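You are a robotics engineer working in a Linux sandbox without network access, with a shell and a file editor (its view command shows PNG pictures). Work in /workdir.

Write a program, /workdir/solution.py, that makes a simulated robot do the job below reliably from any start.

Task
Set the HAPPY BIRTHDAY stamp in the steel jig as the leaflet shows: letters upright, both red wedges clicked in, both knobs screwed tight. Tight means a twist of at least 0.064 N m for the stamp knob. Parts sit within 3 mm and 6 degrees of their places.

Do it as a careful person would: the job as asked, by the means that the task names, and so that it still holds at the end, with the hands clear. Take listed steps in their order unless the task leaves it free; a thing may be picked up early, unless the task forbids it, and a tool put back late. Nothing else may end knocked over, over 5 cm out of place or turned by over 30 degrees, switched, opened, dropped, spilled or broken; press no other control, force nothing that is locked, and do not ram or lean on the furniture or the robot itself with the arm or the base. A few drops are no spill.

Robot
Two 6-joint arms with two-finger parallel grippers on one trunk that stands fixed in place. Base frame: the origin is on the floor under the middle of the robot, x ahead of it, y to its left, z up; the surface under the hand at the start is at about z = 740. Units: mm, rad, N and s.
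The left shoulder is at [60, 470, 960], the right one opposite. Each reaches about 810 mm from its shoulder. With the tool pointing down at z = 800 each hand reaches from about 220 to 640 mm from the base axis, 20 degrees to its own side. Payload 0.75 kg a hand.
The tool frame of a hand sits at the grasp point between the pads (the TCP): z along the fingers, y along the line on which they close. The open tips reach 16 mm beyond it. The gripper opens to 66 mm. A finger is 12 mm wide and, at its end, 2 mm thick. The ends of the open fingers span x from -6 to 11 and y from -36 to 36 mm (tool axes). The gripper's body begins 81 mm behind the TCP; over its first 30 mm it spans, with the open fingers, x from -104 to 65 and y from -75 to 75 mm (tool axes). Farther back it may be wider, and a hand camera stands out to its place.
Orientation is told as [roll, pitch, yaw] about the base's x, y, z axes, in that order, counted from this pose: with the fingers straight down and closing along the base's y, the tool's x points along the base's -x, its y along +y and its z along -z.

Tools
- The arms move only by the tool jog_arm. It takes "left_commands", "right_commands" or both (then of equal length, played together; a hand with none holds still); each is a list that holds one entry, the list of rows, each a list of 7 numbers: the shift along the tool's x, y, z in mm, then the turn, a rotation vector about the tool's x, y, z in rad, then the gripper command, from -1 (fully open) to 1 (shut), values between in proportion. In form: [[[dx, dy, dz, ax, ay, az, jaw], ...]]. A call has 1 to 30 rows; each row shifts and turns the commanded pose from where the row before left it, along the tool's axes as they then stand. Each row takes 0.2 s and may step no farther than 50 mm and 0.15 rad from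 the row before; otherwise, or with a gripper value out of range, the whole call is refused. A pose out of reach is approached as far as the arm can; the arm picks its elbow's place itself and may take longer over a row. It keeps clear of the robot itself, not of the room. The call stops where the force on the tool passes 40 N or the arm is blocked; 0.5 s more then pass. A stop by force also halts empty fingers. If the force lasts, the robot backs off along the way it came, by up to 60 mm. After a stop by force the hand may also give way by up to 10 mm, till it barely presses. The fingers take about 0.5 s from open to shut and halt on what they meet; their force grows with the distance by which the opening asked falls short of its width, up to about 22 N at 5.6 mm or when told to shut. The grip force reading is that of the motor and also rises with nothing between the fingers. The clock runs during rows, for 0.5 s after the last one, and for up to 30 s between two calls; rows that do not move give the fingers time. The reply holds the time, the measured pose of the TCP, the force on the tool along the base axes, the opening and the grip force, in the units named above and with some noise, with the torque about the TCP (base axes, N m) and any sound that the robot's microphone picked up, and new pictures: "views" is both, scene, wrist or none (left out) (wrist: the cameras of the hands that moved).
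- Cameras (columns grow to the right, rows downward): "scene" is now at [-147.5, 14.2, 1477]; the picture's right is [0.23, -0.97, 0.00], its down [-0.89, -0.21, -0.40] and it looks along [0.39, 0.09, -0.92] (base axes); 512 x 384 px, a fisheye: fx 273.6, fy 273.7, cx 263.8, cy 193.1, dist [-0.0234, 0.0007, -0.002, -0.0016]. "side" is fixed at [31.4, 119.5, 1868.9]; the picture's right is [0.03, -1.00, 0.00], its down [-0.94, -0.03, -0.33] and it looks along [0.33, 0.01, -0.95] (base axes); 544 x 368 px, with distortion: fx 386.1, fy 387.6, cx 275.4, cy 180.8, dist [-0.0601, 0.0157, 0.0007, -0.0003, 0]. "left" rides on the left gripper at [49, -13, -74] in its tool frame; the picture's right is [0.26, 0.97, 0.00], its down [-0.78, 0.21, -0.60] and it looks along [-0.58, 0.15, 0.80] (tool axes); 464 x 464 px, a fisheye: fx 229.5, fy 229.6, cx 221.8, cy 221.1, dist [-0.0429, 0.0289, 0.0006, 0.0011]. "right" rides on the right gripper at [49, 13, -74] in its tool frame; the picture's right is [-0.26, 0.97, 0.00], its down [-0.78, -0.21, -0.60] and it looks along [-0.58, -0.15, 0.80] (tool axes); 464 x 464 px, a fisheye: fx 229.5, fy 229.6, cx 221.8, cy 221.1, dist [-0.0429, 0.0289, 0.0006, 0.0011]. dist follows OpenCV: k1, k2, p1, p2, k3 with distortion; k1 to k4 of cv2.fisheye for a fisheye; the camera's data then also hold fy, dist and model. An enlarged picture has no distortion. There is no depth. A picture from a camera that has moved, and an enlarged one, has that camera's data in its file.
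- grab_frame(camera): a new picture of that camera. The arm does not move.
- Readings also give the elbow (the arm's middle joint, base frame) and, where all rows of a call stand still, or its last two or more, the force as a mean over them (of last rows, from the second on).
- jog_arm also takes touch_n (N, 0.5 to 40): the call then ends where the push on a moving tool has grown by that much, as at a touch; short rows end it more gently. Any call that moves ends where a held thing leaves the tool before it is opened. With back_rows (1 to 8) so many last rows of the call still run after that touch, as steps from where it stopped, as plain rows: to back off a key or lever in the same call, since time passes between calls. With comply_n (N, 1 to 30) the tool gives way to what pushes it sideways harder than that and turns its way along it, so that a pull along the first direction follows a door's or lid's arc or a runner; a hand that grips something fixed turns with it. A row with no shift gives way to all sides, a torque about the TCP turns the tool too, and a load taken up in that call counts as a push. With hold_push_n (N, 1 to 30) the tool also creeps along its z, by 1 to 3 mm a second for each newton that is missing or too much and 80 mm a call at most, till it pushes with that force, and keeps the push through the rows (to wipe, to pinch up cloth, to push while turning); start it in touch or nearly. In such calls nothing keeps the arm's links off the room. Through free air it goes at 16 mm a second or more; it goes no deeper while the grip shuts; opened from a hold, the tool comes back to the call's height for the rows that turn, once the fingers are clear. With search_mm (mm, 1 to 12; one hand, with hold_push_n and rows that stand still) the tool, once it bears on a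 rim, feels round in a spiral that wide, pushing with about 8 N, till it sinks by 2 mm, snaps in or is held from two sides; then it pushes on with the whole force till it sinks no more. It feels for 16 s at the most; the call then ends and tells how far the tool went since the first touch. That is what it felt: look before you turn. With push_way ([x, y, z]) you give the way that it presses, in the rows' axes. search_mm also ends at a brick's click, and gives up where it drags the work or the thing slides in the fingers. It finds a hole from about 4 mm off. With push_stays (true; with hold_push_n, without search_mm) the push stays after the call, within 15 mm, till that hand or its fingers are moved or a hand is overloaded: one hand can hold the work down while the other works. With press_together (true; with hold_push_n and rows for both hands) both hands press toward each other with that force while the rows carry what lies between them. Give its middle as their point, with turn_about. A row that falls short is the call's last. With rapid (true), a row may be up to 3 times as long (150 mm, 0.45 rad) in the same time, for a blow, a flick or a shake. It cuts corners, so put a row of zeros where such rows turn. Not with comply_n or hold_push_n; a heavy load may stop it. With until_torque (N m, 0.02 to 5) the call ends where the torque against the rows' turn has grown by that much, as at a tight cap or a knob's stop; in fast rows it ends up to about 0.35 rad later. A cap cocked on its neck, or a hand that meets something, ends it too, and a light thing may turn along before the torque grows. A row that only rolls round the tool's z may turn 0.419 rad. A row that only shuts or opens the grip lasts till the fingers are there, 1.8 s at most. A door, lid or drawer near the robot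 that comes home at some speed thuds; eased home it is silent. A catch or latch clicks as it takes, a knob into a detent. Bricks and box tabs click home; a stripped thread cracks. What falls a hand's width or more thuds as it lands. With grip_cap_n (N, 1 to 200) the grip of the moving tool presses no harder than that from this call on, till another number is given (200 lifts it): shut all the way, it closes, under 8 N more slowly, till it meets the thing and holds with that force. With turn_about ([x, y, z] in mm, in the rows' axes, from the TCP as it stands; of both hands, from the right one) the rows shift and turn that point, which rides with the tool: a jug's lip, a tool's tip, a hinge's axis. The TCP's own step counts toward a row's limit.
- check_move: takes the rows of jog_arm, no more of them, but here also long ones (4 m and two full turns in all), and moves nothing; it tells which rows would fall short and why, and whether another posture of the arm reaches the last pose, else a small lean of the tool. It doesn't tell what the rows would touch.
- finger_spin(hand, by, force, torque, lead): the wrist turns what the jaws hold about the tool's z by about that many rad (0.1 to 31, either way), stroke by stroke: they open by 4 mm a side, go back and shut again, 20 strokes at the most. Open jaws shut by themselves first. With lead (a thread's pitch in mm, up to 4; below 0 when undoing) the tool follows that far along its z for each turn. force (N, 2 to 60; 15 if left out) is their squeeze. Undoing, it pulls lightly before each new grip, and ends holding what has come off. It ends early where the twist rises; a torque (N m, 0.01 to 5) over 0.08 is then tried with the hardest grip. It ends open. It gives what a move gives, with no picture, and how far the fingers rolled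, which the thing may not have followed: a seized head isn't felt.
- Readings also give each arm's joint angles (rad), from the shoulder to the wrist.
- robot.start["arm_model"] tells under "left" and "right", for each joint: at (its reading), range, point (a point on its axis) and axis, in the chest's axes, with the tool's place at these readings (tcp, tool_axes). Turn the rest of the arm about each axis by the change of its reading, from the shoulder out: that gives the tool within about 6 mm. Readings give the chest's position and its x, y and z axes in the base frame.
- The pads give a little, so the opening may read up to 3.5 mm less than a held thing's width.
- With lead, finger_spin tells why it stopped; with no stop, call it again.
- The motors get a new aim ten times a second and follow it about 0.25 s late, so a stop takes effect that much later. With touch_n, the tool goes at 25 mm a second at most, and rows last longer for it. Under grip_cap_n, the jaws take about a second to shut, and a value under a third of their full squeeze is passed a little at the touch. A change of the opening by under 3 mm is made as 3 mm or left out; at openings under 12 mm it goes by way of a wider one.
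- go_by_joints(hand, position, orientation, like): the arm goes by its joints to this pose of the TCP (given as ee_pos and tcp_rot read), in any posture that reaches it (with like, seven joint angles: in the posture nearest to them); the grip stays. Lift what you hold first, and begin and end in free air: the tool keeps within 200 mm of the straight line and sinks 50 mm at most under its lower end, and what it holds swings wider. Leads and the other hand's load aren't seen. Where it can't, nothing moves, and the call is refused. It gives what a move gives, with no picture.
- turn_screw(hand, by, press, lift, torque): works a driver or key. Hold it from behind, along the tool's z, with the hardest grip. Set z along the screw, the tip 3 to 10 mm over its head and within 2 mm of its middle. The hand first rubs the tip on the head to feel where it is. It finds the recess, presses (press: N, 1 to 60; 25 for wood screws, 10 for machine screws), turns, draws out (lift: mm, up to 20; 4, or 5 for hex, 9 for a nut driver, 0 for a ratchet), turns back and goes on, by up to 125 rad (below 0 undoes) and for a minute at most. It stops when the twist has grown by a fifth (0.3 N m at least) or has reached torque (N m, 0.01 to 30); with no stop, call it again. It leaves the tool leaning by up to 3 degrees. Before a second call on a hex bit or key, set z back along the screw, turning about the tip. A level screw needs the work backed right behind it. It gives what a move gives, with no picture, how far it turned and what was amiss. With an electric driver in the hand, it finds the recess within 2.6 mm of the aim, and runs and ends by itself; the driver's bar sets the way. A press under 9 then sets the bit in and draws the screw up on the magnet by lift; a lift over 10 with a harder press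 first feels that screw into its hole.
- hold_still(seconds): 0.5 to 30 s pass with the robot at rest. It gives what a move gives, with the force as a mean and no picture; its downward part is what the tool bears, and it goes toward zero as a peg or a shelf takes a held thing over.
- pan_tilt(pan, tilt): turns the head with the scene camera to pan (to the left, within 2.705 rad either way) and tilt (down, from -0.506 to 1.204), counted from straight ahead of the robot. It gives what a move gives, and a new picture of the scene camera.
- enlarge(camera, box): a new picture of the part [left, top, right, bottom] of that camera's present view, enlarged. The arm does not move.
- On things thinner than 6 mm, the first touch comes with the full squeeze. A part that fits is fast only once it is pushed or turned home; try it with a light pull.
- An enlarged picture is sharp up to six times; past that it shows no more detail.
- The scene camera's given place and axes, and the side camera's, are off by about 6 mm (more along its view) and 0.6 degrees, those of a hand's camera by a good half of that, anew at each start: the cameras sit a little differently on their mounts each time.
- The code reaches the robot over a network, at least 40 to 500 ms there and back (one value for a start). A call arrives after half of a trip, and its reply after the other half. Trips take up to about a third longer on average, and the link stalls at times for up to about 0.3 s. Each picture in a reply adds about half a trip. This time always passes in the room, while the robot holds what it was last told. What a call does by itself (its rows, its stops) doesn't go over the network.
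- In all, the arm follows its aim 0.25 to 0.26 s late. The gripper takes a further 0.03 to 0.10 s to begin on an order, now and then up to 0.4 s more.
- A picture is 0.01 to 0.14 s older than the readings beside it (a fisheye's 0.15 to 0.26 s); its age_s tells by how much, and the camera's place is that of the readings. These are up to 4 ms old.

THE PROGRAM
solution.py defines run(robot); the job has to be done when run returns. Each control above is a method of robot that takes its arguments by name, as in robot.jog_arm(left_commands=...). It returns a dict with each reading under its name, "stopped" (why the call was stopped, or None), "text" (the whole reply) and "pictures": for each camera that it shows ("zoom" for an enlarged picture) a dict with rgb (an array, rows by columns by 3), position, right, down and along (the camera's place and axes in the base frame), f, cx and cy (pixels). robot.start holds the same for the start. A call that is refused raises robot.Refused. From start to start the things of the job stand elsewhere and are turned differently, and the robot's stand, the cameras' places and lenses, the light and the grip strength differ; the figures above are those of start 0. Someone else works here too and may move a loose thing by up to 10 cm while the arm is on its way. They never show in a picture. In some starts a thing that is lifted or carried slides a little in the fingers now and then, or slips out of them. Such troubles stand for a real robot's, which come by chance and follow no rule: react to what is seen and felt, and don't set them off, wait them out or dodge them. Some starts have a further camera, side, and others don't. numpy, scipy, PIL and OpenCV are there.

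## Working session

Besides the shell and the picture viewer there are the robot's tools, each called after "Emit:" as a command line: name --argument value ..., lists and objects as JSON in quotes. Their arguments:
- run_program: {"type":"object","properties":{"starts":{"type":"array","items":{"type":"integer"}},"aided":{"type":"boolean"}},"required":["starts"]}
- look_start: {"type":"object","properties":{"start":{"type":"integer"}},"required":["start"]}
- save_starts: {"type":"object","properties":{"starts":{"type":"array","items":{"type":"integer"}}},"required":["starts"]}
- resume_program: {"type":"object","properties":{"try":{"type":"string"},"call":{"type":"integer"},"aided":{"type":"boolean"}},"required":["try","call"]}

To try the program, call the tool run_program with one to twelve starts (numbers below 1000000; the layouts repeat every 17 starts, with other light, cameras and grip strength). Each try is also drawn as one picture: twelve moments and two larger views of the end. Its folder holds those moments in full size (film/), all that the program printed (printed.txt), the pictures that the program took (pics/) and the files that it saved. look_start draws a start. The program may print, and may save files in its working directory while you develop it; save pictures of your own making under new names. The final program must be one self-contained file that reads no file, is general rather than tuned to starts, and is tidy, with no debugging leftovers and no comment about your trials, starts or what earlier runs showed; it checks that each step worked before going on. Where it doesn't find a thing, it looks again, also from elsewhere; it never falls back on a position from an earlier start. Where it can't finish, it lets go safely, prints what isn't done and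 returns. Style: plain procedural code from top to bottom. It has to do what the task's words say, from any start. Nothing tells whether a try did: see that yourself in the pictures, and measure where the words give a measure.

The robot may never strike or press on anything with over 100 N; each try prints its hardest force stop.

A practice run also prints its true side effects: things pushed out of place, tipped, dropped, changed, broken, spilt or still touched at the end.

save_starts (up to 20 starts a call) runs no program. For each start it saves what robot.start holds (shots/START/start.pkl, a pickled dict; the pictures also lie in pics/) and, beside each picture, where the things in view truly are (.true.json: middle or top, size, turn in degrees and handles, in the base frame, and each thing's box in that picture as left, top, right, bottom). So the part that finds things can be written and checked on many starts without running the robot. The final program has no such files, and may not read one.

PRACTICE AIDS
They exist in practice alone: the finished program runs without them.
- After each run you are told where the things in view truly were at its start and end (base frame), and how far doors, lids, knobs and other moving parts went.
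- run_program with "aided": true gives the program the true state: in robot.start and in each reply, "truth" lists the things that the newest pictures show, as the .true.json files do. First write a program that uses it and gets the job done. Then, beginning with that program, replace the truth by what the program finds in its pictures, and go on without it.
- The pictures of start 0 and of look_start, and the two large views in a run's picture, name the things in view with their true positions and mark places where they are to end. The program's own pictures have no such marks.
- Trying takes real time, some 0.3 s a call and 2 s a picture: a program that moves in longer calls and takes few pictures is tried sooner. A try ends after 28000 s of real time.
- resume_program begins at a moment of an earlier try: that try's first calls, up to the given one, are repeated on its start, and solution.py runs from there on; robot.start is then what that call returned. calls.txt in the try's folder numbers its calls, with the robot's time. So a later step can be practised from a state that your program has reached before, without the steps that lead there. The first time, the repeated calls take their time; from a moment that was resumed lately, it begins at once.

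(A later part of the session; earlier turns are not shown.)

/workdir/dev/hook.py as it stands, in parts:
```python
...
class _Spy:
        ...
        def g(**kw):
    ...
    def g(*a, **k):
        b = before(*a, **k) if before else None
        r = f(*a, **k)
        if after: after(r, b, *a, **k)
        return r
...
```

```bash
cd /workdir && cat src/pc*.py src/pz*.py; cat dev/build.sh; cat dev/hook.py dev/hook2.py
```

```text
# ---------------------------------------------------------------- the leaflet's steps

SLOT_SLACK = 7.5
THREAD_TOP, PITCH, STROKE_STEP, FIRM_TWIST = 23.0, 1.0, 0.1, 0.085
KNOB_SPREAD = (1, 1, 2, 1.5, 1.5, 0.1)


def fetch_hemmed_in(cell):
    """Move out those parts that the hands could no longer get at once the jig is filled."""
    for name, sign in PARTS:
        for thing in find(cell, name, sign):
            boxes = obstacles(cell, *[other for other in loose(cell) if other.sign not in cell.homes])
            boxes += boxes_of([thing_of(FINISHED, raised(cell.jig.pose, JIG_HEIGHT))])
            if thing.kind is not FRAME and pick_costs(cell, thing, boxes)[0].min() > 6:
                put_down(cell, *bring(cell, [thing]))


def sits_at(pose, place, slack, degrees=5.0):
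    """Whether a pose is within a slack along each axis, and within some degrees, of a place."""
    error = inv(place) @ pose
    return (np.abs(origin(error)) < slack).all() and norm(turn_of(error)) < degrees * DEG


def set_frame(cell):
    """Lower the frame between the jig's stops, feeling for the way in if it lands on one of them."""
    arm, goal = bring(cell, find(cell, 'frame'), raised(cell.jig.pose, JIG_HEIGHT))
    frame = arm.load
    travel(cell, arm, raised(goal @ inv(arm.hold), 45))
    check_load(cell, arm)
    check_room(cell, arm, goal)
    tool = goal @ inv(arm.hold)
    for radius in 3 * (0, 2, 4):
        if radius == 0:
            glide(cell, arm, raised(tool, 25), raised(tool, 16), touching=True)
            settle(cell, arm, raised(tool, 12), 1.0)
            glide(cell, arm, raised(tool, 3), stride=2.5)
        feel_round(cell, arm, raised(tool, max(-miss(arm, tool)[2] - 7, -1)), radius)
        check_load(cell, arm)
        say('  LOWER', radius, origin(inv(goal) @ frame.pose), turn_of(inv(goal) @ frame.pose) / DEG)
        if sits_at(frame.pose, goal, (6, 6, 2), 1.5):
            break
    let_go(cell, arm)
    if not measure(cell, arm, view_on(cell, arm, frame), frame, (2, 2, 2, 1, 1, 1)):
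        raise doubt(frame, 'is not seen on the jig')
    if not sits_at(frame.pose, goal, (5, 5, 3), 1.6):
        frame.examined = True
        raise Trouble('the frame does not sit in the jig')
    frame.set = True
    cell.frame, cell.seat = frame, rigid((*origin(frame.pose)[:2], goal[2, 3]), heading(frame.pose) * Z)


def see_frame(cell, arm, view):
    cell.frame.pose = cell.seat
    if not measure(cell, arm, view, cell.frame, (1.5, 1.5, 1.5, 0.3, 0.3, 0.4)):
        raise Trouble('the frame is not seen in the jig')


def see_both(cell, arm):
    """Measure the load and the frame in one picture."""
    view = hand_view(cell, arm, around(carry(arm.load.pose, 8 * Z), 48))
    check_load(cell, arm, view)
    see_frame(cell, arm, view)


def see_in_frame(cell, arm, thing, place, slack, spread=(2, 1, 2, 1, 2, 2)):
    """Make sure that a part sits at a place in the frame's axes. Returns its measured pose in these."""
    view = hand_view(cell, arm, around(carry(cell.seat @ place, thing.kind.shape.middle), 48))
    see_frame(cell, arm, view)
    thing.pose = cell.frame.pose @ place
    seen = measure(cell, arm, view, thing, spread, cell.frame.pose) and not misread(view, thing)
    found, thing.pose = inv(cell.frame.pose) @ thing.pose, cell.seat @ place
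    say('  IN FRAME', origin(found) - origin(place), turn_of(inv(place) @ found) / DEG)
    if seen and sits_at(found, place, slack):
        return found
    if thing.set and cell.failures < 2:
        raise Trouble(f'the {thing.kind.name} is not seen in its place')
    raise doubt(thing, 'does not sit in its place')


def slot_costs(kind, height, least, best, most):
    """Further costs for the grasps that put a part into a slot.

    The right hand does it, closing across the slot and leaning in from the arrows' end.
    """
    lean = np.arctan2(-kind.grasps[:, 0, 2], -kind.grasps[:, 2, 2]) / DEG
    fine = ((np.abs(kind.grasps[:, 1, 1]) > 0.9) & (np.abs(carry(kind.grasps, FINGERTIP)[:, 2] - height) < 1)
            & (lean > least) & (lean < most) & ((kind.grasps[:, 0, 0] > 0) | (kind is WEDGE)))
    return [np.full(len(lean), np.inf), np.where(fine, ((lean - best) / 25) ** 2, np.inf)]


def enter_slot(cell, arm, place, tilt):
    """Put the load into a slot at a place in the frame's axes. Returns the tool's pose for that place.

    The load goes in tilted, its low edge first. That edge slides to the slot's wall, and then the load is righted.
    """
    def tool_for(height, shift=0.0, angle=0.0):
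        edge = rigid(origin(place) - 10 * Y)
        tilted = edge @ rigid((0, shift, height), angle * X) @ inv(edge)
        return cell.frame.pose @ tilted @ place @ inv(arm.hold)

    travel(cell, arm, tool_for(48))
    for _ in range(3):
        for height in (10, 5):
            see_both(cell, arm)
            check_room(cell, arm, cell.frame.pose @ place)
            settle(cell, arm, tool_for(FRAME_HEIGHT + height, 1.8, tilt), 1.8, origin(arm.hold))
        glide(cell, arm, tool_for(FRAME_HEIGHT - 4.5, 1.8, tilt), tool_for(FRAME_HEIGHT - 5.5, -2.5, tilt),
              tool_for(FRAME_HEIGHT - 9, -1), stride=2.5)
        if miss(arm, tool_for(FRAME_HEIGHT - 4), origin(arm.hold))[2] > 0:
            glide(cell, arm, tool_for(0), stride=4, touching=True)
            if miss(arm, tool_for(5.5), origin(arm.hold))[2] > 0:
                return tool_for(0)
        glide(cell, arm, tool_for(FRAME_HEIGHT + 14), touching=True)
    raise Trouble(f'the {arm.load.kind.name} does not go into its slot')


def hover_over(cell, thing):
    """Take an open hand, pointing down as nearly as it can, over a part in the frame. Returns its arm and pose."""
    tools = rigid(carry(thing.pose, 68 * Z)) @ slants() @ rigid(-FINGERTIP)
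    return go_to_best(cell, tools, 6 * np.arccos(-tools[:, 2, 2]))


def set_stamp(cell, y, number):
    """Put a row's next stamp in at the slot's free end, and slide the row along to make room for what follows."""
    row, lengths = cell.rows[y], [24 if sign == FLOWER else 16 for sign in ROWS[y]] + [0]
    slide = lengths[number + 1] + SLOT_SLACK
    ends = SLOT_END - SLOT_SLACK - slide - np.cumsum(lengths[number::-1])[::-1]
    places = [rigid((end + length / 2, y, 0)) for end, length in zip(ends, lengths)]
    if number < len(row) and row[number].set:
        arm, _ = hover_over(cell, row[number])
    else:
        stamps = find(cell, 'stamp', ROWS[y][number])
        costs = slot_costs(stamps[0].kind, 23, 14, 24, 46)
        arm, goal = bring(cell, stamps, cell.seat @ rigid(slide * X) @ places[-1], costs)
        stamp, tool = arm.load, enter_slot(cell, arm, inv(cell.seat) @ goal, 6 * DEG)
        way = -cell.frame.pose[:3, 0]
        tool = rigid(slide * way) @ tool
        glide(cell, arm, rigid(way) @ tool, stride=4, touching=True)
        short = way @ miss(arm, tool, origin(arm.hold))
        if short > 1:
            glide(cell, arm, rigid(min(short + 1.5, 7) * way) @ tool, stride=4, touching=True)
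        let_go(cell, arm, 3.5)
        stamp.set, row[number:] = True, [stamp]
        for other, place in zip(row, places):
            other.pose = cell.seat @ place
    see_in_frame(cell, arm, row[number], places[-1], (6, 3, 4.5))


def set_wedge(cell, y):
    """Put a wedge in at a row's end, and press it down with the shut fingers till it clicks."""
    if not (y in cell.wedges and cell.wedges[y][0].set):
        wedges = find(cell, 'wedge')
        arm, goal = bring(cell, wedges, cell.seat @ rigid((SLOT_END - SLOT_SLACK, y, 0)), slot_costs(WEDGE, 28, 20, 45, 60))
        wedge, place, cell.clicks = arm.load, inv(cell.seat) @ goal, 0
        enter_slot(cell, arm, place, 12 * DEG)
        wedge.set, wedge.pose, cell.wedges[y] = True, goal, (wedge, raised(place, 1))
        let_go(cell, arm, 3.5)
    wedge, place = cell.wedges[y]
    if cell.clicks:
        return
    arm, tool = hover_over(cell, wedge)
    found = see_in_frame(cell, arm, wedge, place, (3.5, 2.5, 6))
    tool = rigid(carry(cell.frame.pose @ found, 39.5 * Z) - carry(tool, FINGERTIP)) @ tool
    set_jaws(cell, arm, 0.0)
    glide(cell, arm, raised(tool, 25), raised(tool, 10))
    settle(cell, arm, raised(tool, 4), 1.5)
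    reply = glide(cell, arm, raised(tool, -1))
    for force in range(5, 31, 4):
        if cell.clicks or norm(reply[arm.name + '_ft_force']) > 31:
            break
        reply = follow(cell, arm, np.tile(joints_for(arm, arm.goal), (3, 1)), push=force)
        say('PRESS', force, miss(arm, tool), reply[arm.name + '_ft_force'], turn_of(tool @ inv(arm.tool)) / DEG)
    ease(cell, arm)
    glide(cell, arm, raised(tool, 30), touching=True)
    set_jaws(cell, arm, WIDE_OPEN)
    if not cell.clicks:
        raise Trouble('the wedge has not clicked')


def mount_knob(cell, x):
    """Stand a knob on a stud."""
    knobs = find(cell, 'knob')
    by_head = np.where(KNOB.widths < 30, 0, np.inf)
    arm, goal = bring(cell, knobs, cell.seat @ rigid((x, 0, THREAD_TOP)), [by_head, by_head])
    knob, place = arm.load, inv(cell.seat) @ raised(goal, -THREAD_TOP)

    def tool_for(height):
        return cell.frame.pose @ raised(place, height) @ inv(arm.hold)

    def is_on():
        return miss(arm, tool_for(STUD_TOP - 2.5), origin(arm.hold))[2] > 0

    travel(cell, arm, tool_for(55))
    for _ in range(4):
        for height in (8, 3):
            see_both(cell, arm)
            check_room(cell, arm, goal)
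            settle(cell, arm, tool_for(STUD_TOP + height), 1.2, origin(arm.hold))
        glide(cell, arm, tool_for(THREAD_TOP - 2), stride=2.5)
        for radius in (1.2, 2.2):
            if not is_on():
                feel_round(cell, arm, tool_for(THREAD_TOP - 2), radius)
        if is_on():
            let_go(cell, arm)
            see_in_frame(cell, arm, knob, raised(place, THREAD_TOP), 3.0, KNOB_SPREAD)
            knob.set, knob.twists, cell.knobs[x] = True, [], knob
            return
        glide(cell, arm, tool_for(STUD_TOP + 12), touching=True)
    raise Trouble('the knob does not go onto its stud')


def stroke_at(cell, knob, stud):
    """The arm that can best turn a knob on a stud, and its tool's poses along a clockwise stroke, in the stud's axes."""
    choices, boxes = [], obstacles(cell, knob)
    for arm, lean in itertools.product(cell.arms, range(-40, 41, 5)):
        grasps = about(Z, -STROKE_STEP * np.arange(130)) @ rigid(33 * Z, lean * DEG * Y) @ DOWN @ rigid(-FINGERTIP)
        low, high = (joints_for(arm, raised(stud, height) @ grasps) for height in (FRAME_HEIGHT, THREAD_TOP + 28))
        fine = (strain(low) < 0.65) & (strain(high) < 0.95)
        fine[fine] = arm_clearance(arm, low[fine], 44, boxes, 6) > 5
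        runs, count = ndimage.label(fine[:-1] & fine[1:] & (np.abs(np.diff(low, axis=0)).max(1) < 0.3))
        for steps in (np.flatnonzero(runs == run + 1) for run in range(count)):
            spare = max(len(steps) - 30, 0) // 2
            steps = steps[spare:spare + 30]
            if len(steps) > 7:
                choices.append((abs(lean) / 12 + 20 / (len(steps) - 3) + strain(low[steps]).max(), arm, grasps[steps]))
    if not choices:
        raise Trouble('no hand can turn the knob')
    return min(choices, key=lambda choice: choice[0])[1:]


def turn_once(cell, arm, path):
    """Grip a knob, turn it along a path till its twist rises, let go and turn back.

    Returns the turn and the twist that the wrist bore at its end.
    """
    def twist_in(reply):
        return arm.tool[:3, 2] @ reply[arm.name + '_moment']

    def reached():
        return norm(path - arm.joints, axis=1).argmin()

    settle(cell, arm, tool_at(arm, path[0]), 2.2)
    set_jaws(cell, arm, 0.0)
    if not 23 < arm.width < 31:
        raise Trouble('the fingers have not got the knob')
    reply = follow(cell, arm, path[:-4], push=4, until_torque=0.1)
    if reply['stopped']:
        reply = follow(cell, arm, np.vstack([arm.joints, path[reached() + 1:][:3]]), push=4)
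    twist = -twist_in(reply)
    if twist > 0.12:
        say('  twist', twist)
        twist = min(twist, -twist_in(follow(cell, arm, np.vstack([arm.joints, path[reached() + 1:][:1]]), push=4)))
    steps = reached()
    ease(cell, arm)
    set_jaws(cell, arm, 44)
    follow(cell, arm, np.vstack([joints_for(arm, arm.goal), path[steps::-1]]))
    return steps * STROKE_STEP, twist


def set_knob(cell, x):
    """Put a knob on a stud, and turn it stroke by stroke till it is down and has twice taken a firm twist.

    The twist is counted from that of the first strokes, which is the friction of wrist and thread.
    """
    if not (x in cell.knobs and cell.knobs[x].set):
        mount_knob(cell, x)
    knob, stud = cell.knobs[x], cell.seat @ rigid(x * X)
    arm, stroke = stroke_at(cell, knob, stud)
    say('STROKE', arm.name, len(stroke), np.arccos(min(1, -stroke[0, 2, 2])) / DEG)
    arm.opening = WIDE_OPEN
    travel(cell, arm, raised(stud, THREAD_TOP + 28) @ stroke[0])
    arm.opening = 44
    height, turned, twists = (inv(stud) @ knob.pose)[2, 3], 0.0, knob.twists
    while turned < 9 * 2 * np.pi and len(twists) < 150:
        height = see_in_frame(cell, arm, knob, rigid((x, 0, height)), 4.0, KNOB_SPREAD)[2, 3]
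        say('  height %.2f turned %.1f twist %.2f' % (height, turned, (twists or [0])[-1]))
        if height < FRAME_HEIGHT + 2.4 and twists and np.median(twists[-3:]) > np.median(twists[:12]) + FIRM_TWIST:
            return let_go(cell, arm)
        sunk = np.arange(len(stroke)) * STROKE_STEP * PITCH / (2 * np.pi)
        turn, twist = turn_once(cell, arm, joints_for(arm, raised(cell.frame.pose @ rigid((x, 0, height)) @ stroke, -sunk)))
        turned += turn
        twists.append(twist)
    raise Trouble('the knob does not get tight')


# ---------------------------------------------------------------- the job

def restore_spares(cell):
    """Put back a spare stamp that the hands have moved, or that a falling part has toppled or spun round."""
    take_stock(cell)
    for stamp in loose(cell):
        home = cell.homes.get(stamp.sign)
        if home is not None and not sits_at(stamp.pose, home, 25, 22):
            if stamp.sign in cell.shifted or not upright(stamp) or sits_at(stamp.pose, home, 25, 180):
                put_down(cell, *bring(cell, [stamp], home))


def check_rows(cell):
    """Read the finished rows once more with the head camera."""
    view = head_view(cell)
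    for stamp in itertools.chain(*cell.rows.values()):
        say('final', stamp.sign, likeness(view, stamp.pose, [stamp.sign], 4).max())
        if likeness(view, stamp.pose, [stamp.sign], 4).max() < 0.6:
            raise Trouble(f'the stamp {stamp.sign} is not seen in its place')


def attempt(cell, step, *arguments):
    """Try a step till it has worked, starting over with free hands and a new look after each trouble."""
    for cell.failures in range(8):
        try:
            if cell.failures:
                free_hands(cell)
            step(cell, *arguments)
            return True
        except (Trouble, cell.robot.Refused, ValueError, IndexError) as trouble:
            say('TROUBLE', trouble, '' if isinstance(trouble, Trouble) else traceback.format_exc())
            cell.trouble, cell.unsure = str(trouble), True
    return False


def withdraw(cell):
    free_hands(cell)
    park(cell, *cell.arms)


def run(robot):
    cell = Record(robot=robot, arms=[arm_of(robot.start, name) for name in SIDES], head_error=np.eye(4),
                  bounds=((200, -640), (900, 700)), things=[], unsure=True, homes={}, shifted=set(),
                  jig=None, frame=None, seat=None, rows={y: [] for y in ROWS}, wedges={}, knobs={}, clicks=0,
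                  random=np.random.default_rng(0), failures=0, trouble=None)
    steps = [('calibrating', calibrate), ('getting the parts within reach', fetch_hemmed_in),
             ('putting the frame into the jig', set_frame)]
    steps += [(f'setting {sign} in {row}', set_stamp, y, k) for y, row in ROWS.items() for k, sign in enumerate(row)]
    steps += [(f'clicking the wedge in after {row}', set_wedge, y) for y, row in ROWS.items()]
    steps += [(f'screwing the {name} knob tight', set_knob, -side * STUD_X) for name, side in SIDES.items()]
    steps += [('leaving the spare stamps as they were', restore_spares), ('checking the rows', check_rows)]
    while steps and attempt(cell, *steps[0][1:]):
        steps.pop(0)
    if steps:
        print(f'Stopped because {cell.trouble}. Not done: ' + '; '.join(step[0] for step in steps))
    if not attempt(cell, withdraw):
        print(f'The hands are not clear because {cell.trouble}.')
#!/bin/bash
# usage: build.sh [checkpoint.bin [experiment.py]]
cd /workdir
python3 - "$@" <<'P'
import glob,sys,base64
s=''.join(open(f).read() for f in sorted(glob.glob('src/p*.py')))
h=open('dev/hook.py').read().replace("exec(open('/workdir/dev/hook2.py').read())",open('dev/hook2.py').read())
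if len(sys.argv)>1: h=h.replace("RESUME = None #RESUME","RESUME = %r"%base64.b64encode(open(sys.argv[1],'rb').read()))
if len(sys.argv)>2: h+=open(sys.argv[2]).read()
open('solution.py','w').write(s+h)
compile(s+h,'solution.py','exec')
P


# ======== development hook
import pickle, time, traceback, copy
np.set_printoptions(suppress=True, linewidth=220, precision=2)
DEV = Record(step=0, log=[], calls=0, t=0.0, moves=[], cell=None, truth=None, n=0, t0=time.time())
class _Spy:
    def __init__(s, robot): s.r = robot; s.start = robot.start; s.Refused = robot.Refused
    def __getattr__(s, name):
        f = getattr(s.r, name)
        def g(**kw):
            DEV.calls += 1
            r = f(**kw)
            DEV.t = r.get('time_s', DEV.t)
            if r.get('truth'): DEV.truth = r['truth']
            if name not in ('enlarge', 'grab_frame'): DEV.log.append((DEV.calls, name, kw, {k: v for k, v in r.items() if k not in ('pictures', 'text', 'truth')}))
            odd = [l for l in r['text'].split('\n') if not l.startswith(('stops so far', 'time_s', 'left_', 'right_', 'chest', 'head pan', 'left joints', 'right joints'))]
            if name not in ('enlarge', 'grab_frame', 'pan_tilt') and (odd or r['stopped']): say('REPLY', name, {k: v for k, v in kw.items() if 'commands' not in k}, r['stopped'], odd)
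            return r
        return g
def say(*a):
    with open('say.txt', 'a') as f: print(f'[{DEV.calls} {DEV.t:.0f}s]', *a, file=f)
def _wrap(name, after=None, before=None):
    f = globals().get(name)
    if f is None: return
    def g(*a, **k):
        b = before(*a, **k) if before else None
        r = f(*a, **k)
        if after: after(r, b, *a, **k)
        return r
    globals()[name] = g
def _keep(name, x):
    with open(name, 'wb') as f: _P(f).dump(x)
def _state(cell):
    return {k: v for k, v in vars(cell).items() if k != 'robot'}
def _adjust_before(cell, head, shots, fingers, stamps, reach):
    if reach == 50: _keep('cal.pkl', (_state(cell), head, shots, fingers, stamps, DEV.truth0))
_wrap('adjust', lambda r, b, cell, *a: say('adjust', a[-1], r, *[(arm.offsets / DEG, origin(inv(arm.nominal_mount) @ arm.mount), turn_of(inv(arm.nominal_mount) @ arm.mount) / DEG) for arm in cell.arms]) if a[-1] == 4 else None, _adjust_before)
_wrap('follow', lambda r, b, cell, arm, path, *a, **k: DEV.moves.append((arm.name, DEV.calls, *b, path[-1].copy(), arm.joints.copy(), arm.lean.copy(), len(path), bool(k), bool(arm.load))), lambda cell, arm, path, *a, **k: (arm.joints.copy(), arm.lean.copy()))
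def _surveyed(r, b, view, *a):
    things = r
    say('survey', {k: sum(t.kind.name == k for t in things) for k in ('leaflet', 'jig', 'frame', 'wedge', 'knob')}, ''.join(sorted((t.sign or '?') + ('' if upright(t) else '_') for t in things if t.kind.name == 'stamp')), [(t.kind.name, t.sign, middle_of(t).round()) for t in things if t.kind in STAMPS and not (t.sign and upright(t))])
    if DEV.truth:
        c = np.array([middle_of(t)[:2] for t in things])
        e = np.array([c[norm(c - t['centre'][:2], axis=1).argmin()] - t['centre'][:2] for t in DEV.truth if 'centre' in t])
        say('  vs truth', np.median(e, 0), np.sort(norm(e, axis=1))[-4:])
    _draw(view, [(t.kind.shape, t.pose) for t in things], [], 'survey')
_wrap('survey', _surveyed)
def _draw(view, items, screens, tag):
    im = (255 * (view.rgb[..., ::-1] / 255.) ** 0.75).astype(np.uint8).copy()
    for k, (shape, pose) in enumerate(items):
        for u in project(view, carry(pose, shape.points[edges_in_view(view, shape, pose, list(screens))])):
            cv2.circle(im, tuple(np.round(u * 16).astype(int)), 18, (0, 255, 255), -1, cv2.LINE_AA, 4)
    DEV.n += 1
    cv2.imwrite(f'v{DEV.calls:04d}_{DEV.n:03d}_{tag}.jpg', im, [cv2.IMWRITE_JPEG_QUALITY, 88])
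_wrap('head_view', before=lambda cell: setattr(DEV, 'cell', cell))
import io, base64, zlib
_KINDS = dict(L=LETTER_STAMP, F=FLOWER_STAMP, FRAME=FRAME, WEDGE=WEDGE, KNOB=KNOB, JIG=JIG, LEAFLET=LEAFLET)
_KINDS['Record'] = Record
class _P(pickle.Pickler):
    def persistent_id(s, o): return next((k for k, v in _KINDS.items() if v is o), None)
    def reducer_override(s, o): return (Record, (), vars(o)) if isinstance(o, Record) else NotImplemented
class _U(pickle.Unpickler):
    def persistent_load(s, k): return _KINDS[k]
    def find_class(s, m, n): return Record if n == 'SimpleNamespace' else super().find_class(m, n)
def _dump(cell):
    for arm in cell.arms: arm.lens.rgb = np.zeros(arm.lens.rgb.shape, np.uint8)
    b = io.BytesIO(); _P(b).dump((DEV.step, DEV.calls, _state(cell))); return zlib.compress(b.getvalue())
RESUME = None #RESUME
if RESUME:
    RESUME = _U(io.BytesIO(zlib.decompress(base64.b64decode(RESUME)))).load()
    arm_of = lambda *a: None
_attempt = attempt
def attempt(cell, step, *a):
    DEV.step += 1
    if RESUME:
        if DEV.step < RESUME[0]: return True
        if DEV.step == RESUME[0]:
            vars(cell).update(RESUME[2]); DEV.calls = RESUME[1]; DEV.cell = cell
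            for arm in cell.arms: vars(arm).setdefault('push', 0.0)
            if 'experiment' in globals():
                experiment(cell); raise SystemError('experiment over')
    open('ck%04d_%02d.bin' % (DEV.calls, DEV.step), 'wb').write(_dump(cell))
    say('STEP', DEV.step, step.__name__, *a)
    return _attempt(cell, step, *a)
exec(open('/workdir/dev/hook2.py').read())
_run = run
def run(robot):
    DEV.truth0 = robot.start.get('truth')
    try:
        _run(_Spy(robot))
    except Exception:
        traceback.print_exc(file=__import__('sys').stdout)
    finally:
        say('end; real %.0f s' % (time.time() - DEV.t0))
        _keep('moves.pkl', DEV.moves); _keep('log.pkl', DEV.log)
        if DEV.cell:
            DEV.step += 1; open('ck%04d_%02d.bin' % (DEV.calls, DEV.step), 'wb').write(_dump(DEV.cell))
_fit = fit
def fit(views, shape, pose, spread, axes=None, screens=()):
    r = _fit(views, shape, pose, spread, axes, screens)
    DEV.fit = (views, shape, pose, spread, axes, screens, r)
    return r
def _measured(ok, b, cell, arm, view, thing, spread, axes=None):
    _, shape, pose, _, _, screens, (p, share) = DEV.fit
    A = np.eye(3) if axes is None else axes[:3, :3]
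    tag = thing.kind.name + (thing.sign or '').replace('*', 'f') + ('H' if thing is arm.load else '')
    say('  fit', arm.name[0], tag, 'share %.2f' % share, (carry(p, shape.middle) - carry(pose, shape.middle)) @ A, turn_of(p @ inv(pose)) @ A / DEG, 'z %.1f w %.1f' % (p[2, 3] - TABLE, arm.width))
    _draw(view, [(shape, p)], screens, tag)
    _keep(f'f{DEV.calls:04d}_{DEV.n:03d}.pkl', (cv2.imencode('.png', view.rgb)[1], {k: v for k, v in vars(view).items() if k != 'rgb'}, thing.kind.name, thing.sign, pose, spread, axes, screens, p, share))
_wrap('measure', _measured)
def _planned(m, b, cell, thing, *a):
    say('PLAN', thing.kind.name, thing.sign, origin(thing.pose)[:2].round(), m and (m.arm.name, 'tilt %.0f' % (np.arccos(-(thing.pose @ m.approach)[2, 2]) / DEG), m.width, round(float(m.gap), 1), bool(m.last), origin(m.target)[:2].round(), round(float(m.cost), 1)))
_wrap('plan_move', _planned)
_wrap('settle', lambda r, b, cell, arm, tool, tol, point=FINGERTIP: say('    settle', DEV.calls - b, miss(arm, tool, point), turn_of(tool @ inv(arm.tool)) / DEG) if DEV.calls - b > 3 else None, lambda *a: DEV.calls)
_wrap('glide', lambda r, b, cell, arm, *tools, **k: say('    glide', len(tools), 'miss', miss(arm, tools[-1], origin(arm.hold)), turn_of(tools[-1] @ inv(arm.tool)) / DEG, r[arm.name + '_ft_force']) if arm.load and (len(tools) > 2 or k.get('touching')) else None)
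def _posed(r, b, cell, views, thing):
    say('  POSE', r[0].name, 'share %.2f' % r[2], carry(r[1], r[0].shape.middle), 'was', middle_of(thing), 'axes z', r[1][2, :3], 'cpu %.0f' % (time.process_time() - b))
    for view in views: _draw(view, [(r[0].shape, r[1])], screens_near(cell, thing), 'pose')
    _keep(f'e{DEV.calls:04d}.pkl', (_state(cell), views, thing, r))
_wrap('pose_in', _posed, lambda *a: time.process_time())
_wrap('read_stamp', lambda r, b, cell, stamp, views: say('  READ', stamp.sign, '%.2f' % stamp.lead, stamp.pose[2, :3]))
_wrap('put_aside', before=lambda cell, arm: say('  ASIDE', arm.load.kind.name))
_wrap('make_room', before=lambda cell, thing: say('  MAKE ROOM', thing.kind.name, thing.sign))
```

```bash
cd /workdir && ls runs | tail -15; ls runs/034_start164 | grep -v '^v\|^f[0-9]\|^ck\|^e[0-9]' ; grep -n 'height\|twist\|STROKE\|STEP 2[0-9]' runs/034_start164/say.txt | tail -80; cat dev/res.sh; cat dev/t_twist.py
```

```text
032_start155
032_start156
033_start151
034_start157
034_start158
034_start159
034_start160
034_start161
034_start162
034_start163
034_start164
034_start165
034_start166
034_start167
034_start168
cal.pkl
calls.txt
film
film.png
log.pkl
moves.pkl
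pics
printed.txt
say.txt
solution.py
334:[790 1581s] STEP 20 set_wedge -21.0
363:[856 1710s] STEP 21 set_knob -96.0
376:[886 1763s] STROKE left 16 20.00000000000001
380:[890 1783s]   height 22.34 turned 0.0 twist 0.00
384:[897 1797s]   height 22.25 turned 1.1 twist -0.02
388:[904 1812s]   height 22.41 turned 2.2 twist -0.10
393:[914 1830s]   height 22.24 turned 3.3 twist -0.05
397:[921 1844s]   height 22.14 turned 4.4 twist 0.01
401:[928 1859s]   height 21.85 turned 5.5 twist -0.05
405:[935 1873s]   height 21.69 turned 6.6 twist 0.01
409:[943 1889s]   height 21.47 turned 7.7 twist -0.02
413:[950 1904s]   height 21.33 turned 8.8 twist 0.02
418:[961 1922s]   height 21.07 turned 9.9 twist -0.01
422:[968 1937s]   height 21.04 turned 11.0 twist 0.05
426:[975 1951s]   height 20.70 turned 12.1 twist -0.02
430:[983 1967s]   height 20.56 turned 13.2 twist -0.02
434:[990 1981s]   height 20.58 turned 14.3 twist 0.02
438:[998 1998s]   height 20.14 turned 15.4 twist 0.00
442:[1005 2012s]   height 20.32 turned 16.5 twist 0.01
446:[1012 2026s]   height 19.93 turned 17.6 twist 0.06
450:[1019 2041s]   height 19.79 turned 18.7 twist -0.05
454:[1026 2055s]   height 19.58 turned 19.8 twist -0.02
458:[1033 2068s]   height 19.44 turned 20.9 twist -0.01
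463:[1043 2086s]   height 19.18 turned 22.0 twist -0.03
467:[1050 2100s]   height 18.95 turned 23.1 twist -0.05
471:[1058 2115s]   height 18.88 turned 24.2 twist 0.02
475:[1065 2129s]   height 18.75 turned 25.3 twist -0.03
479:[1072 2143s]   height 18.59 turned 26.4 twist -0.00
483:[1079 2156s]   height 18.41 turned 27.5 twist 0.02
487:[1086 2171s]   height 18.12 turned 28.6 twist 0.02
491:[1093 2186s]   height 17.93 turned 29.7 twist 0.03
496:[1105 2207s]   height 17.66 turned 30.8 twist 0.03
500:[1112 2220s]   height 17.56 turned 31.9 twist -0.02
504:[1119 2236s]   height 17.34 turned 33.0 twist 0.03
508:[1126 2250s]   height 17.13 turned 34.1 twist 0.01
512:[1135 2266s]   height 16.89 turned 35.2 twist -0.06
516:[1142 2280s]   height 16.84 turned 36.3 twist 0.11
520:[1149 2294s]   height 16.76 turned 37.4 twist 0.04
525:[1157 2306s]   height 16.68 turned 37.9 twist 0.07
530:[1166 2319s]   height 16.24 turned 38.4 twist 0.04
532:[1170 2325s]   twist 0.13455346220353062
536:[1175 2332s]   height 16.45 turned 38.9 twist 0.12
537:[1178 2340s]   twist 0.13237464429474388
541:[1183 2349s]   height 16.44 turned 40.1 twist 0.10
542:[1187 2355s] STEP 22 set_knob 96.0
559:[1232 2447s] STROKE right 30 0.0
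563:[1234 2452s]   height 22.03 turned 0.0 twist 0.00
567:[1241 2474s]   height 22.09 turned 2.5 twist 0.11
571:[1248 2498s]   height 21.60 turned 5.0 twist 0.02
575:[1255 2519s]   height 21.19 turned 7.5 twist 0.00
579:[1262 2540s]   height 20.76 turned 10.0 twist 0.00
583:[1270 2563s]   height 20.44 turned 12.5 twist 0.02
587:[1277 2582s]   height 20.15 turned 15.0 twist 0.04
591:[1284 2603s]   height 19.67 turned 17.5 twist 0.10
595:[1291 2625s]   height 19.23 turned 20.0 twist 0.07
599:[1298 2644s]   height 18.88 turned 22.5 twist 0.04
603:[1305 2666s]   height 18.48 turned 25.0 twist 0.08
607:[1312 2685s]   height 17.98 turned 27.5 twist 0.02
611:[1320 2704s]   height 17.58 turned 30.0 twist 0.06
615:[1327 2725s]   height 17.31 turned 32.5 twist 0.04
619:[1334 2747s]   height 16.84 turned 35.0 twist 0.10
620:[1338 2760s]   twist 0.13984036607917033
624:[1343 2771s]   height 16.42 turned 37.6 twist 0.12
626:[1347 2780s]   twist 0.2388009833232297
630:[1352 2788s]   height 16.28 turned 38.9 twist 0.24
635:[1360 2800s]   height 16.61 turned 39.3 twist 0.06
640:[1368 2811s]   height 16.45 turned 39.7 twist 0.10
642:[1373 2818s]   twist 0.2105221987824135
646:[1378 2824s]   height 16.32 turned 40.1 twist 0.21
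648:[1382 2830s]   twist 0.3080170642202154
652:[1387 2837s]   height 16.36 turned 40.8 twist 0.21
653:[1391 2844s] STEP 23 restore_spares
655:[1399 2850s] STEP 24 check_rows
671:[1406 2850s] STEP 25 withdraw
#!/bin/bash
for r in "$@"; do echo "== $(basename $r) snaps $(grep -c snap $r/say.txt) lower $(grep -c LOWER $r/say.txt) knobs $(grep -B1 -E "STEP 2[23]" $r/say.txt | grep -E "height" | sed 's/.*height//; s/turned //; s/twist //' | tr '\n' '|') $(cat $r/printed.txt | head -3 | cut -c1-200)"; grep -E "TROUBLE|POSE|ASIDE|MAKE ROOM|Traceback|Error|REPLY" $r/say.txt | grep -vE "torque grew|heard: snap'\]" | cut -c1-170 | head -${N:-12}; done
import re,glob,sys,numpy as np,os
np.set_printoptions(suppress=True,precision=2,linewidth=200)
free=[];fs=[];hs=[]
for run in sorted(sum([glob.glob(a) for a in sys.argv[1:]],[])):
    f=run+'/say.txt' if os.path.exists(run+'/say.txt') else run+'/printed.txt'
    K=[];stop=False
    for l in open(f):
        if 'STEP' in l and 'set_knob' in l: K.append([]); off=0; last=0
        if 'STROKE' in l: off=K[-1][-1][1] if K[-1] else 0; arm=l.split()[3][0]
        if 'torque grew' in l: stop=True
        m=re.search(r'height (\S+) turned (\S+) twist (\S+)',l)
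        if m:
            h,t,w=map(float,m.groups())
            if t>0: K[-1].append((h,t+off,w,stop))
            stop=False
    out=[]
    for k in K:
        k=np.array(k)
        if not len(k): continue
        a=k[k[:,1]<36.5]; b=k[k[:,1]>=38.0][:12]
        base=np.median(a[:,2]); free+=list(a[:,2]-base); fs+=list(a[:,3]); hs+=list(k[:60,0]-np.maximum(22.55-k[:60,1]/6.283,16.45))
        out.append(f'base {base:.2f} max {a[:,2].max()-base:.2f} stops {int(a[:,3].sum())}/{len(a)} tight {b[:5,2]-base} {int(b[:,3].sum())}/{len(b)}')
    print(run[5:],*out,sep=' | ')
print('free',np.percentile(free,[1,5,50,95,99,99.9]),np.mean(fs),'height err',np.percentile(hs,[0.1,1,5,50,95,99,99.9]))
```

```bash
cd /workdir && python3 dev/t_twist.py 'runs/028*' 'runs/029*' 'runs/032*' 'runs/034*' | cut -c1-220
```

```text
028_start120 | base 0.04 max 0.04 stops 2/14 tight [0.29 0.3 ] 2/2 | base 0.07 max 0.04 stops 3/16 tight [0.2] 1/1
028_start121 | base 0.03 max 0.05 stops 0/14 tight [0.24 0.12] 2/2 | base 0.03 max 0.06 stops 1/15 tight [0.21 0.28] 2/2
028_start122 | base 0.04 max 0.04 stops 0/14 tight [0.15 0.28] 2/2 | base 0.06 max 0.06 stops 0/14 tight [0.21 0.18] 2/2
028_start123 | base 0.04 max 0.05 stops 0/22 tight [0.18 0.16] 1/2 | base 0.02 max 0.07 stops 0/14 tight [0.2] 1/1
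028_start124 | base 0.04 max 0.01 stops 1/14 tight [0.15 0.2 ] 2/2 | base 0.07 max 0.04 stops 2/16 tight [0.18 0.3 ] 2/2
028_start125 | base 0.05 max 0.06 stops 0/14 tight [0.24 0.24] 2/2 | base 0.03 max 0.04 stops 1/15 tight [0.18 0.17] 2/2
028_start127 | base 0.02 max 0.06 stops 4/14 tight [0.03 0.22 0.23] 3/3 | base 0.07 max 0.07 stops 0/14 tight [0.11 0.21] 2/2
028_start128 | base 0.01 max 0.04 stops 0/22 tight [0.19 0.23] 2/2 | base 0.05 max 0.05 stops 4/17 tight [0.18 0.31] 2/2
028_start129 | base 0.05 max 0.05 stops 2/15 tight [0.19 0.16] 2/2 | base 0.06 max 0.04 stops 1/15 tight [0.24 0.23] 2/2
028_start130 | base 0.00 max 0.08 stops 0/33 tight [0.18] 1/1 | base 0.06 max 0.05 stops 1/14 tight [0.23 0.15] 2/2
028_start131 | base 0.05 max 0.03 stops 3/16 tight [0.17 0.18] 2/2 | base 0.05 max 0.05 stops 0/14 tight [0.22 0.17] 2/2
028_start132 | base 0.01 max 0.06 stops 0/14 tight [0.16 0.24] 2/2 | base 0.04 max 0.06 stops 1/15 tight [0.19 0.18] 2/2
029_start133 | base 0.06 max 0.03 stops 0/14 tight [0.29 0.18] 2/2 | base 0.09 max 0.02 stops 1/14 tight [0.13 0.29] 2/2
029_start134 | base 0.06 max 0.04 stops 1/14 tight [0.3  0.37] 2/2 | base 0.05 max 0.05 stops 1/15 tight [0.21 0.13] 2/2
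029_start135 | base 0.02 max 0.07 stops 0/28 tight [0.19] 1/1 | base 0.02 max 0.05 stops 1/15 tight [0.25 0.3 ] 2/2
029_start136 | base 0.03 max 0.06 stops 1/14 tight [0.18 0.22] 2/2 | base 0.04 max 0.05 stops 0/14 tight [0.22 0.3 ] 2/2
029_start137 | base 0.03 max 0.06 stops 0/14 tight [0.35 0.2 ] 2/2 | base 0.06 max 0.05 stops 4/17 tight [0.25] 1/1
029_start138 | base 0.03 max 0.03 stops 2/15 tight [0.19 0.23] 2/2 | base 0.06 max 0.02 stops 0/14 tight [0.2  0.18] 2/2
029_start139 | base 0.06 max 0.03 stops 2/14 tight [0.17 0.22] 2/2 | base 0.06 max 0.03 stops 0/14 tight [0.25 0.13] 2/2
029_start140 | base 0.04 max 0.03 stops 0/21 tight [0.16 0.05 0.09 0.11 0.16] 12/12
029_start141 | base 0.03 max 0.06 stops 0/14 tight [0.22 0.19] 2/2 | base 0.07 max 0.03 stops 1/15 tight [0.06 0.24 0.18] 3/3
029_start142 | base 0.04 max 0.05 stops 1/14 tight [0.17 0.28] 2/2 | base 0.02 max 0.05 stops 0/14 tight [0.21] 1/1
029_start143 | base 0.05 max 0.03 stops 0/22 tight [0.1  0.18 0.12] 3/3 | base 0.05 max 0.04 stops 0/14 tight [0.15 0.12] 2/2
029_start144 | base 0.04 max 0.07 stops 4/16 tight [0.35 0.36] 2/2 | base 0.07 max 0.04 stops 0/14 tight [0.27 0.15] 2/2
032_start145 | base 0.01 max 0.08 stops 0/22 tight [0.19 0.18] 2/2 | base 0.04 max 0.04 stops 0/14 tight [0.21] 1/1
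032_start146 | base 0.04 max 0.06 stops 1/14 tight [0.19] 1/1 | base 0.08 max 0.03 stops 1/15 tight [0.16 0.12] 2/2
032_start147 | base -0.02 max 0.09 stops 0/33 tight [] 0/0 | base 0.06 max 0.04 stops 0/14 tight [0.26] 1/1
032_start148 | base 0.05 max 0.04 stops 1/15 tight [0.25 0.3 ] 2/2 | base 0.04 max 0.05 stops 1/15 tight [0.23 0.31] 2/2
032_start149
032_start150 | base 0.04 max 0.04 stops 0/14 tight [0.21 0.24] 2/2 | base 0.05 max 0.07 stops 0/14 tight [0.31 0.19] 2/2
032_start151
032_start152 | base 0.02 max 0.04 stops 0/28 tight [0.14] 1/1 | base 0.04 max 0.05 stops 0/14 tight [0.21] 1/1
032_start153 | base 0.04 max 0.04 stops 0/14 tight [0.21 0.12] 2/2 | base 0.04 max 0.05 stops 0/14 tight [0.26 0.1 ] 2/2
032_start154 | base 0.04 max 0.04 stops 0/14 tight [0.14 0.12] 2/2 | base 0.05 max 0.06 stops 2/15 tight [0.16 0.13] 2/2
032_start155 | base 0.03 max 0.03 stops 1/15 tight [0.12] 1/1 | base 0.02 max 0.05 stops 0/14 tight [0.13 0.19] 2/2
032_start156 | base 0.04 max 0.05 stops 0/14 tight [0.3  0.21] 2/2 | base 0.06 max 0.03 stops 1/15 tight [0.37 0.3 ] 2/2
034_start157 | base 0.04 max 0.02 stops 0/21 tight [] 0/0 | base 0.05 max 0.06 stops 2/16 tight [0.16 0.13] 2/2
034_start158 | base 0.04 max 0.04 stops 1/14 tight [0.14 0.15] 2/2 | base 0.05 max 0.05 stops 3/16 tight [0.16 0.19] 2/2
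034_start159 | base 0.04 max 0.07 stops 1/15 tight [0.22 0.22] 2/2 | base 0.01 max 0.04 stops 0/14 tight [0.16 0.19] 2/2
034_start160 | base 0.02 max 0.04 stops 0/24 tight [0.16] 1/1 | base 0.04 max 0.07 stops 0/14 tight [0.12 0.16] 2/2
034_start161 | base 0.05 max 0.04 stops 2/14 tight [0.21 0.3 ] 2/2 | base 0.07 max 0.03 stops 0/14 tight [0.25 0.25] 2/2
034_start162 | base 0.01 max 0.07 stops 0/20 tight [0.22 0.17] 2/2 | base 0.06 max 0.05 stops 0/14 tight [0.16] 1/1
034_start163 | base 0.04 max 0.04 stops 2/15 tight [0.24 0.18] 2/2 | base 0.06 max 0.06 stops 2/16 tight [0.3  0.29] 2/2
034_start164 | base 0.00 max 0.11 stops 0/33 tight [0.04 0.12 0.1 ] 2/3 | base 0.04 max 0.07 stops 0/14 tight [0.2  0.02 0.06 0.17 0.17] 5/5
034_start165 | base 0.03 max 0.03 stops 0/14 tight [0.19 0.26] 2/2 | base 0.04 max 0.06 stops 2/16 tight [0.18 0.32] 2/2
034_start166 | base 0.04 max 0.06 stops 2/14 tight [0.18 0.36] 2/2 | base 0.06 max 0.02 stops 0/14 tight [0.3  0.26] 2/2
034_start167 | base 0.05 max 0.05 stops 0/14 tight [0.21 0.22] 2/2 | base 0.04 max 0.07 stops 0/14 tight [0.22] 1/1
034_start168 | base 0.06 max 0.02 stops 1/14 tight [0.15 0.17] 2/2 | base 0.03 max 0.04 stops 1/15 tight [0.26 0.1 ] 2/2
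free [-0.08 -0.05  0.    0.05  0.07  0.09] 0.049281314168377825 height err [-1.43 -0.76 -0.48 -0.07  0.45  1.39  1.52]
```

```bash
cd /workdir && for r in 032_start147 034_start157 032_start155 028_start130; do echo == $r; awk '/STEP 21/,/STEP 22/' runs/$r/say.txt | grep -E 'height|twist|STROKE|REPLY' | tail -14 | cut -c1-170; done; tail -30 runs/034_start157/calls.txt | cut -c1-200; cat runs/034_start157/printed.txt
```

```text
== 032_start147
[1046 2044s]   height 17.86 turned 26.4 twist -0.02
[1053 2059s]   height 17.94 turned 27.5 twist -0.03
[1060 2073s]   height 17.70 turned 28.6 twist -0.04
[1067 2086s]   height 17.63 turned 29.7 twist -0.06
[1075 2102s]   height 17.49 turned 30.8 twist 0.00
[1082 2115s]   height 17.14 turned 31.9 twist -0.04
[1089 2129s]   height 17.23 turned 33.0 twist -0.02
[1096 2143s]   height 17.15 turned 34.1 twist -0.06
[1103 2158s]   height 16.80 turned 35.2 twist -0.02
[1110 2171s]   height 16.87 turned 36.3 twist 0.03
[1117 2186s]   height 16.44 turned 37.4 twist 0.12
[1120 2190s] REPLY jog_arm {'until_torque': 0.1} stopped in row 3 (left hand): the torque grew by the amount asked; the commanded pose is now the measured one ['stopped i
[1121 2192s]   twist 0.2269772681026705
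[1126 2198s]   height 16.34 turned 37.9 twist 0.23
== 034_start157
[868 1774s]   height 19.11 turned 22.1 twist 0.06
[875 1791s]   height 18.83 turned 23.8 twist 0.04
[882 1808s]   height 18.51 turned 25.5 twist 0.02
[889 1825s]   height 18.30 turned 27.2 twist 0.03
[900 1849s]   height 17.99 turned 28.9 twist 0.03
[908 1866s]   height 17.94 turned 30.6 twist 0.02
[915 1883s]   height 17.45 turned 32.3 twist 0.03
[922 1900s]   height 17.12 turned 34.0 twist 0.05
[929 1918s]   height 16.89 turned 35.7 twist 0.04
[934 1929s]   twist 0.1711990292908501
[939 1939s]   height 17.50 turned 37.5 twist 0.17
[942 1943s] REPLY jog_arm {'until_torque': 0.1} stopped in row 3 (left hand): the torque grew by the amount asked; the commanded pose is now the measured one ['stopped in
[943 1945s]   twist 0.27824272415384704
[948 1952s]   height 17.70 turned 37.9 twist 0.24
== 032_start155
[984 2178s]   height 19.59 turned 18.1 twist 0.01
[991 2201s]   height 19.66 turned 20.6 twist 0.00
[998 2225s]   height 18.85 turned 23.1 twist 0.04
[1005 2248s]   height 18.47 turned 25.6 twist 0.03
[1012 2270s]   height 18.03 turned 28.1 twist 0.02
[1019 2291s]   height 17.62 turned 30.6 twist 0.04
[1026 2311s]   height 17.29 turned 33.1 twist 0.05
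[1033 2336s]   height 16.86 turned 35.6 twist 0.03
[1036 2348s] REPLY jog_arm {'until_torque': 0.1} stopped in row 20 (left hand): the torque grew by the amount asked; the commanded pose is now the measured one ['stopped 
[1037 2350s]   twist 0.2109767447091921
[1042 2360s]   height 16.51 turned 37.9 twist 0.21
[1045 2365s] REPLY jog_arm {'until_torque': 0.1} stopped in row 3 (left hand): the torque grew by the amount asked; the commanded pose is now the measured one ['stopped i
[1046 2367s]   twist 0.14944035190383098
[1051 2374s]   height 16.57 turned 38.5 twist 0.15
== 028_start130
[1079 2029s]   height 18.13 turned 28.7 twist -0.03
[1086 2044s]   height 18.05 turned 29.8 twist -0.06
[1094 2060s]   height 17.67 turned 30.9 twist -0.05
[1101 2075s]   height 17.54 turned 32.0 twist -0.06
[1108 2090s]   height 17.49 turned 33.1 twist 0.02
[1117 2108s]   height 17.29 turned 34.2 twist -0.00
[1124 2122s]   height 17.17 turned 35.3 twist 0.01
[1131 2137s]   height 16.92 turned 36.4 twist 0.01
[1134 2144s] REPLY jog_arm {'until_torque': 0.1} stopped in row 12 (left hand): the torque grew by the amount asked; the commanded pose is now the measured one ['stopped 
[1135 2146s]   twist 0.14166559210859392
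[1140 2155s]   height 16.56 turned 37.9 twist 0.14
[1143 2160s] REPLY jog_arm {'until_torque': 0.1} stopped in row 2 (left hand): the torque grew by the amount asked; the commanded pose is now the measured one ['stopped i
[1144 2162s]   twist 0.17528764297695348
[1149 2169s]   height 16.61 turned 38.3 twist 0.18
1123 2410.2 s jog_arm
1124 2410.4 s enlarge
1125 2411.9 s jog_arm
1126 2413.6 s jog_arm
1127 2414.9 s jog_arm
1128 2416.6 s jog_arm
1129 2417.9 s jog_arm
1130 2419.4 s jog_arm
1131 2420.9 s jog_arm
1132 2423.2 s jog_arm
1133 2423.4 s enlarge
1134 2425.0 s jog_arm
1135 2426.5 s jog_arm
1136 2428.4 s jog_arm
1137 2430.2 s jog_arm
1138 2435.1 s jog_arm
1139 2435.3 s grab_frame
1140 2435.6 s enlarge
1141 2435.9 s enlarge
1142 2436.2 s enlarge
1143 2436.5 s enlarge
1144 2436.8 s enlarge
1145 2437.1 s enlarge
1146 2440.4 s grab_frame
1147 2440.7 s enlarge
1148 2441.0 s enlarge
1149 2441.3 s enlarge
1150 2441.6 s enlarge
1151 2441.9 s enlarge
1152 2442.2 s enlarge
```

```bash
cd /workdir && cp -r src src_034 && awk 'length > 120 {print FILENAME": "FNR": "length": "$0}' src/p*.py; cat dev/ed.py; cat > dev/unused.py <<'P'
import ast,glob,collections
s=''.join(open(f).read() for f in sorted(glob.glob('src/p*.py')))
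t=ast.parse(s)
loads=collections.Counter(n.id for n in ast.walk(t) if isinstance(n,ast.Name) and isinstance(n.ctx,ast.Load))
top=[]
for n in t.body:
    if isinstance(n,(ast.FunctionDef,ast.ClassDef)): top.append(n.name)
    elif isinstance(n,ast.Assign): top+=[m.id for x in n.targets for m in ast.walk(x) if isinstance(m,ast.Name) and isinstance(m.ctx,ast.Store)]
    elif isinstance(n,(ast.Import,ast.ImportFrom)): top+=[(a.asname or a.name) for a in n.names]
print('unused top',[x for x in top if not loads[x]])
print('twice',[x for x,c in collections.Counter(top).items() if c>1])
import builtins
for f in ast.walk(t):
    if isinstance(f,ast.FunctionDef):
        st={n.id for n in ast.walk(f) if isinstance(n,ast.Name) and isinstance(n.ctx,ast.Store)}|{a.arg for g in ast.walk(f) if isinstance(g,(ast.FunctionDef,ast.Lambda)) for a in g.args.args+g.args.kwonlyargs+[x for x in (g.args.vararg,g.args.kwarg) if x]}|{g.name for g in ast.walk(f) if isinstance(g,ast.FunctionDef) and g is not f}|{g.name for g in ast.walk(f) if isinstance(g,ast.ExceptHandler) and g.name}
        ld={n.id for n in ast.walk(f) if isinstance(n,ast.Name) and isinstance(n.ctx,ast.Load)}
        if f in t.body:
            if st-ld-{'_'}: print(f.name,'unused',st-ld-{'_'})
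            if ld-st-set(top)-set(dir(builtins)): print(f.name,'undefined',ld-st-set(top)-set(dir(builtins)))
            if st&set(top): print(f.name,'shadows',st&set(top))
attrs=collections.Counter(n.attr for n in ast.walk(t) if isinstance(n,ast.Attribute) and isinstance(n.ctx,ast.Load))
kw={k.arg for n in ast.walk(t) if isinstance(n,ast.Call) and getattr(n.func,'id','')=='Record' for k in n.keywords if k.arg}
print('unread fields',[k for k in kw if not attrs[k]])
print('long',[(i+1,len(l)) for i,l in enumerate(s.split('\n')) if len(l)>120])
P
python3 dev/unused.py
```

```text
src/p3_fit.py: 23: 121:         shown = shown[~hidden_by(faces, carry(back, origin(view.pose)), carry(back @ pose, shape.points[shown]), margin)]
src/p5_survey.py: 124: 124:     votes = [np.where(own, 1, np.where(colours['glare'] | colours['teal'], 0, -1)), np.where(own | colours['table'], -1, 1)]
src/p7_clearance.py: 31: 122:             ((back, -2000, 0), (2000, 2000, 2000)), ((-500, -700, 0), (182, 700, 835)), ((0, left, 0), (2000, 2000, 860))]
src/p8_calibration.py: 135: 123:         return parts + [(unit(carry(inv(arm.mount), points)) - ways) / 0.001 for arm, (points, ways) in zip(arms, fingers)]
src/p9_plan.py: 52: 123:             pose, gap = rigid(middle_of(thing), skew * Z) @ rigid(-middle_of(thing)) @ thing.pose, JAW_GAP + 12 * abs(skew)
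src/pb_search.py: 151: 121:     """Account for all parts: by the head camera, then by the hands' cameras. What has fallen on the jig is taken off."""
src/pc_steps.py: 155: 124:         arm, goal = bring(cell, wedges, cell.seat @ rigid((SLOT_END - SLOT_SLACK, y, 0)), slot_costs(WEDGE, 28, 20, 45, 60))
src/pc_steps.py: 215: 121:     """The arm that can best turn a knob on a stud, and its tool's poses along a clockwise stroke, in the stud's axes."""
src/pc_steps.py: 282: 124:         turn, twist = turn_once(cell, arm, joints_for(arm, raised(cell.frame.pose @ rigid((x, 0, height)) @ stroke, -sunk)))
def sub(f,a,b):
    import glob
    f=glob.glob('/workdir/src/'+f+'*.py')[0] if '/' not in f else f
    s=open(f).read(); assert s.count(a)==1,(f,a,s.count(a)); open(f,'w').write(s.replace(a,b))
unused top []
twice []
fit shadows {'line', 'measure'}
claim unused {'free'}
set_frame undefined {'say'}
see_in_frame undefined {'say'}
set_wedge undefined {'say'}
stroke_at shadows {'run'}
turn_once undefined {'say'}
set_knob undefined {'say'}
set_knob shadows {'turned'}
check_rows undefined {'say'}
attempt undefined {'traceback', 'say'}
unread fields []
long [(319, 121), (612, 124), (854, 122), (1070, 123), (1165, 123), (1665, 121), (1851, 124), (1911, 121), (1978, 124)]
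```

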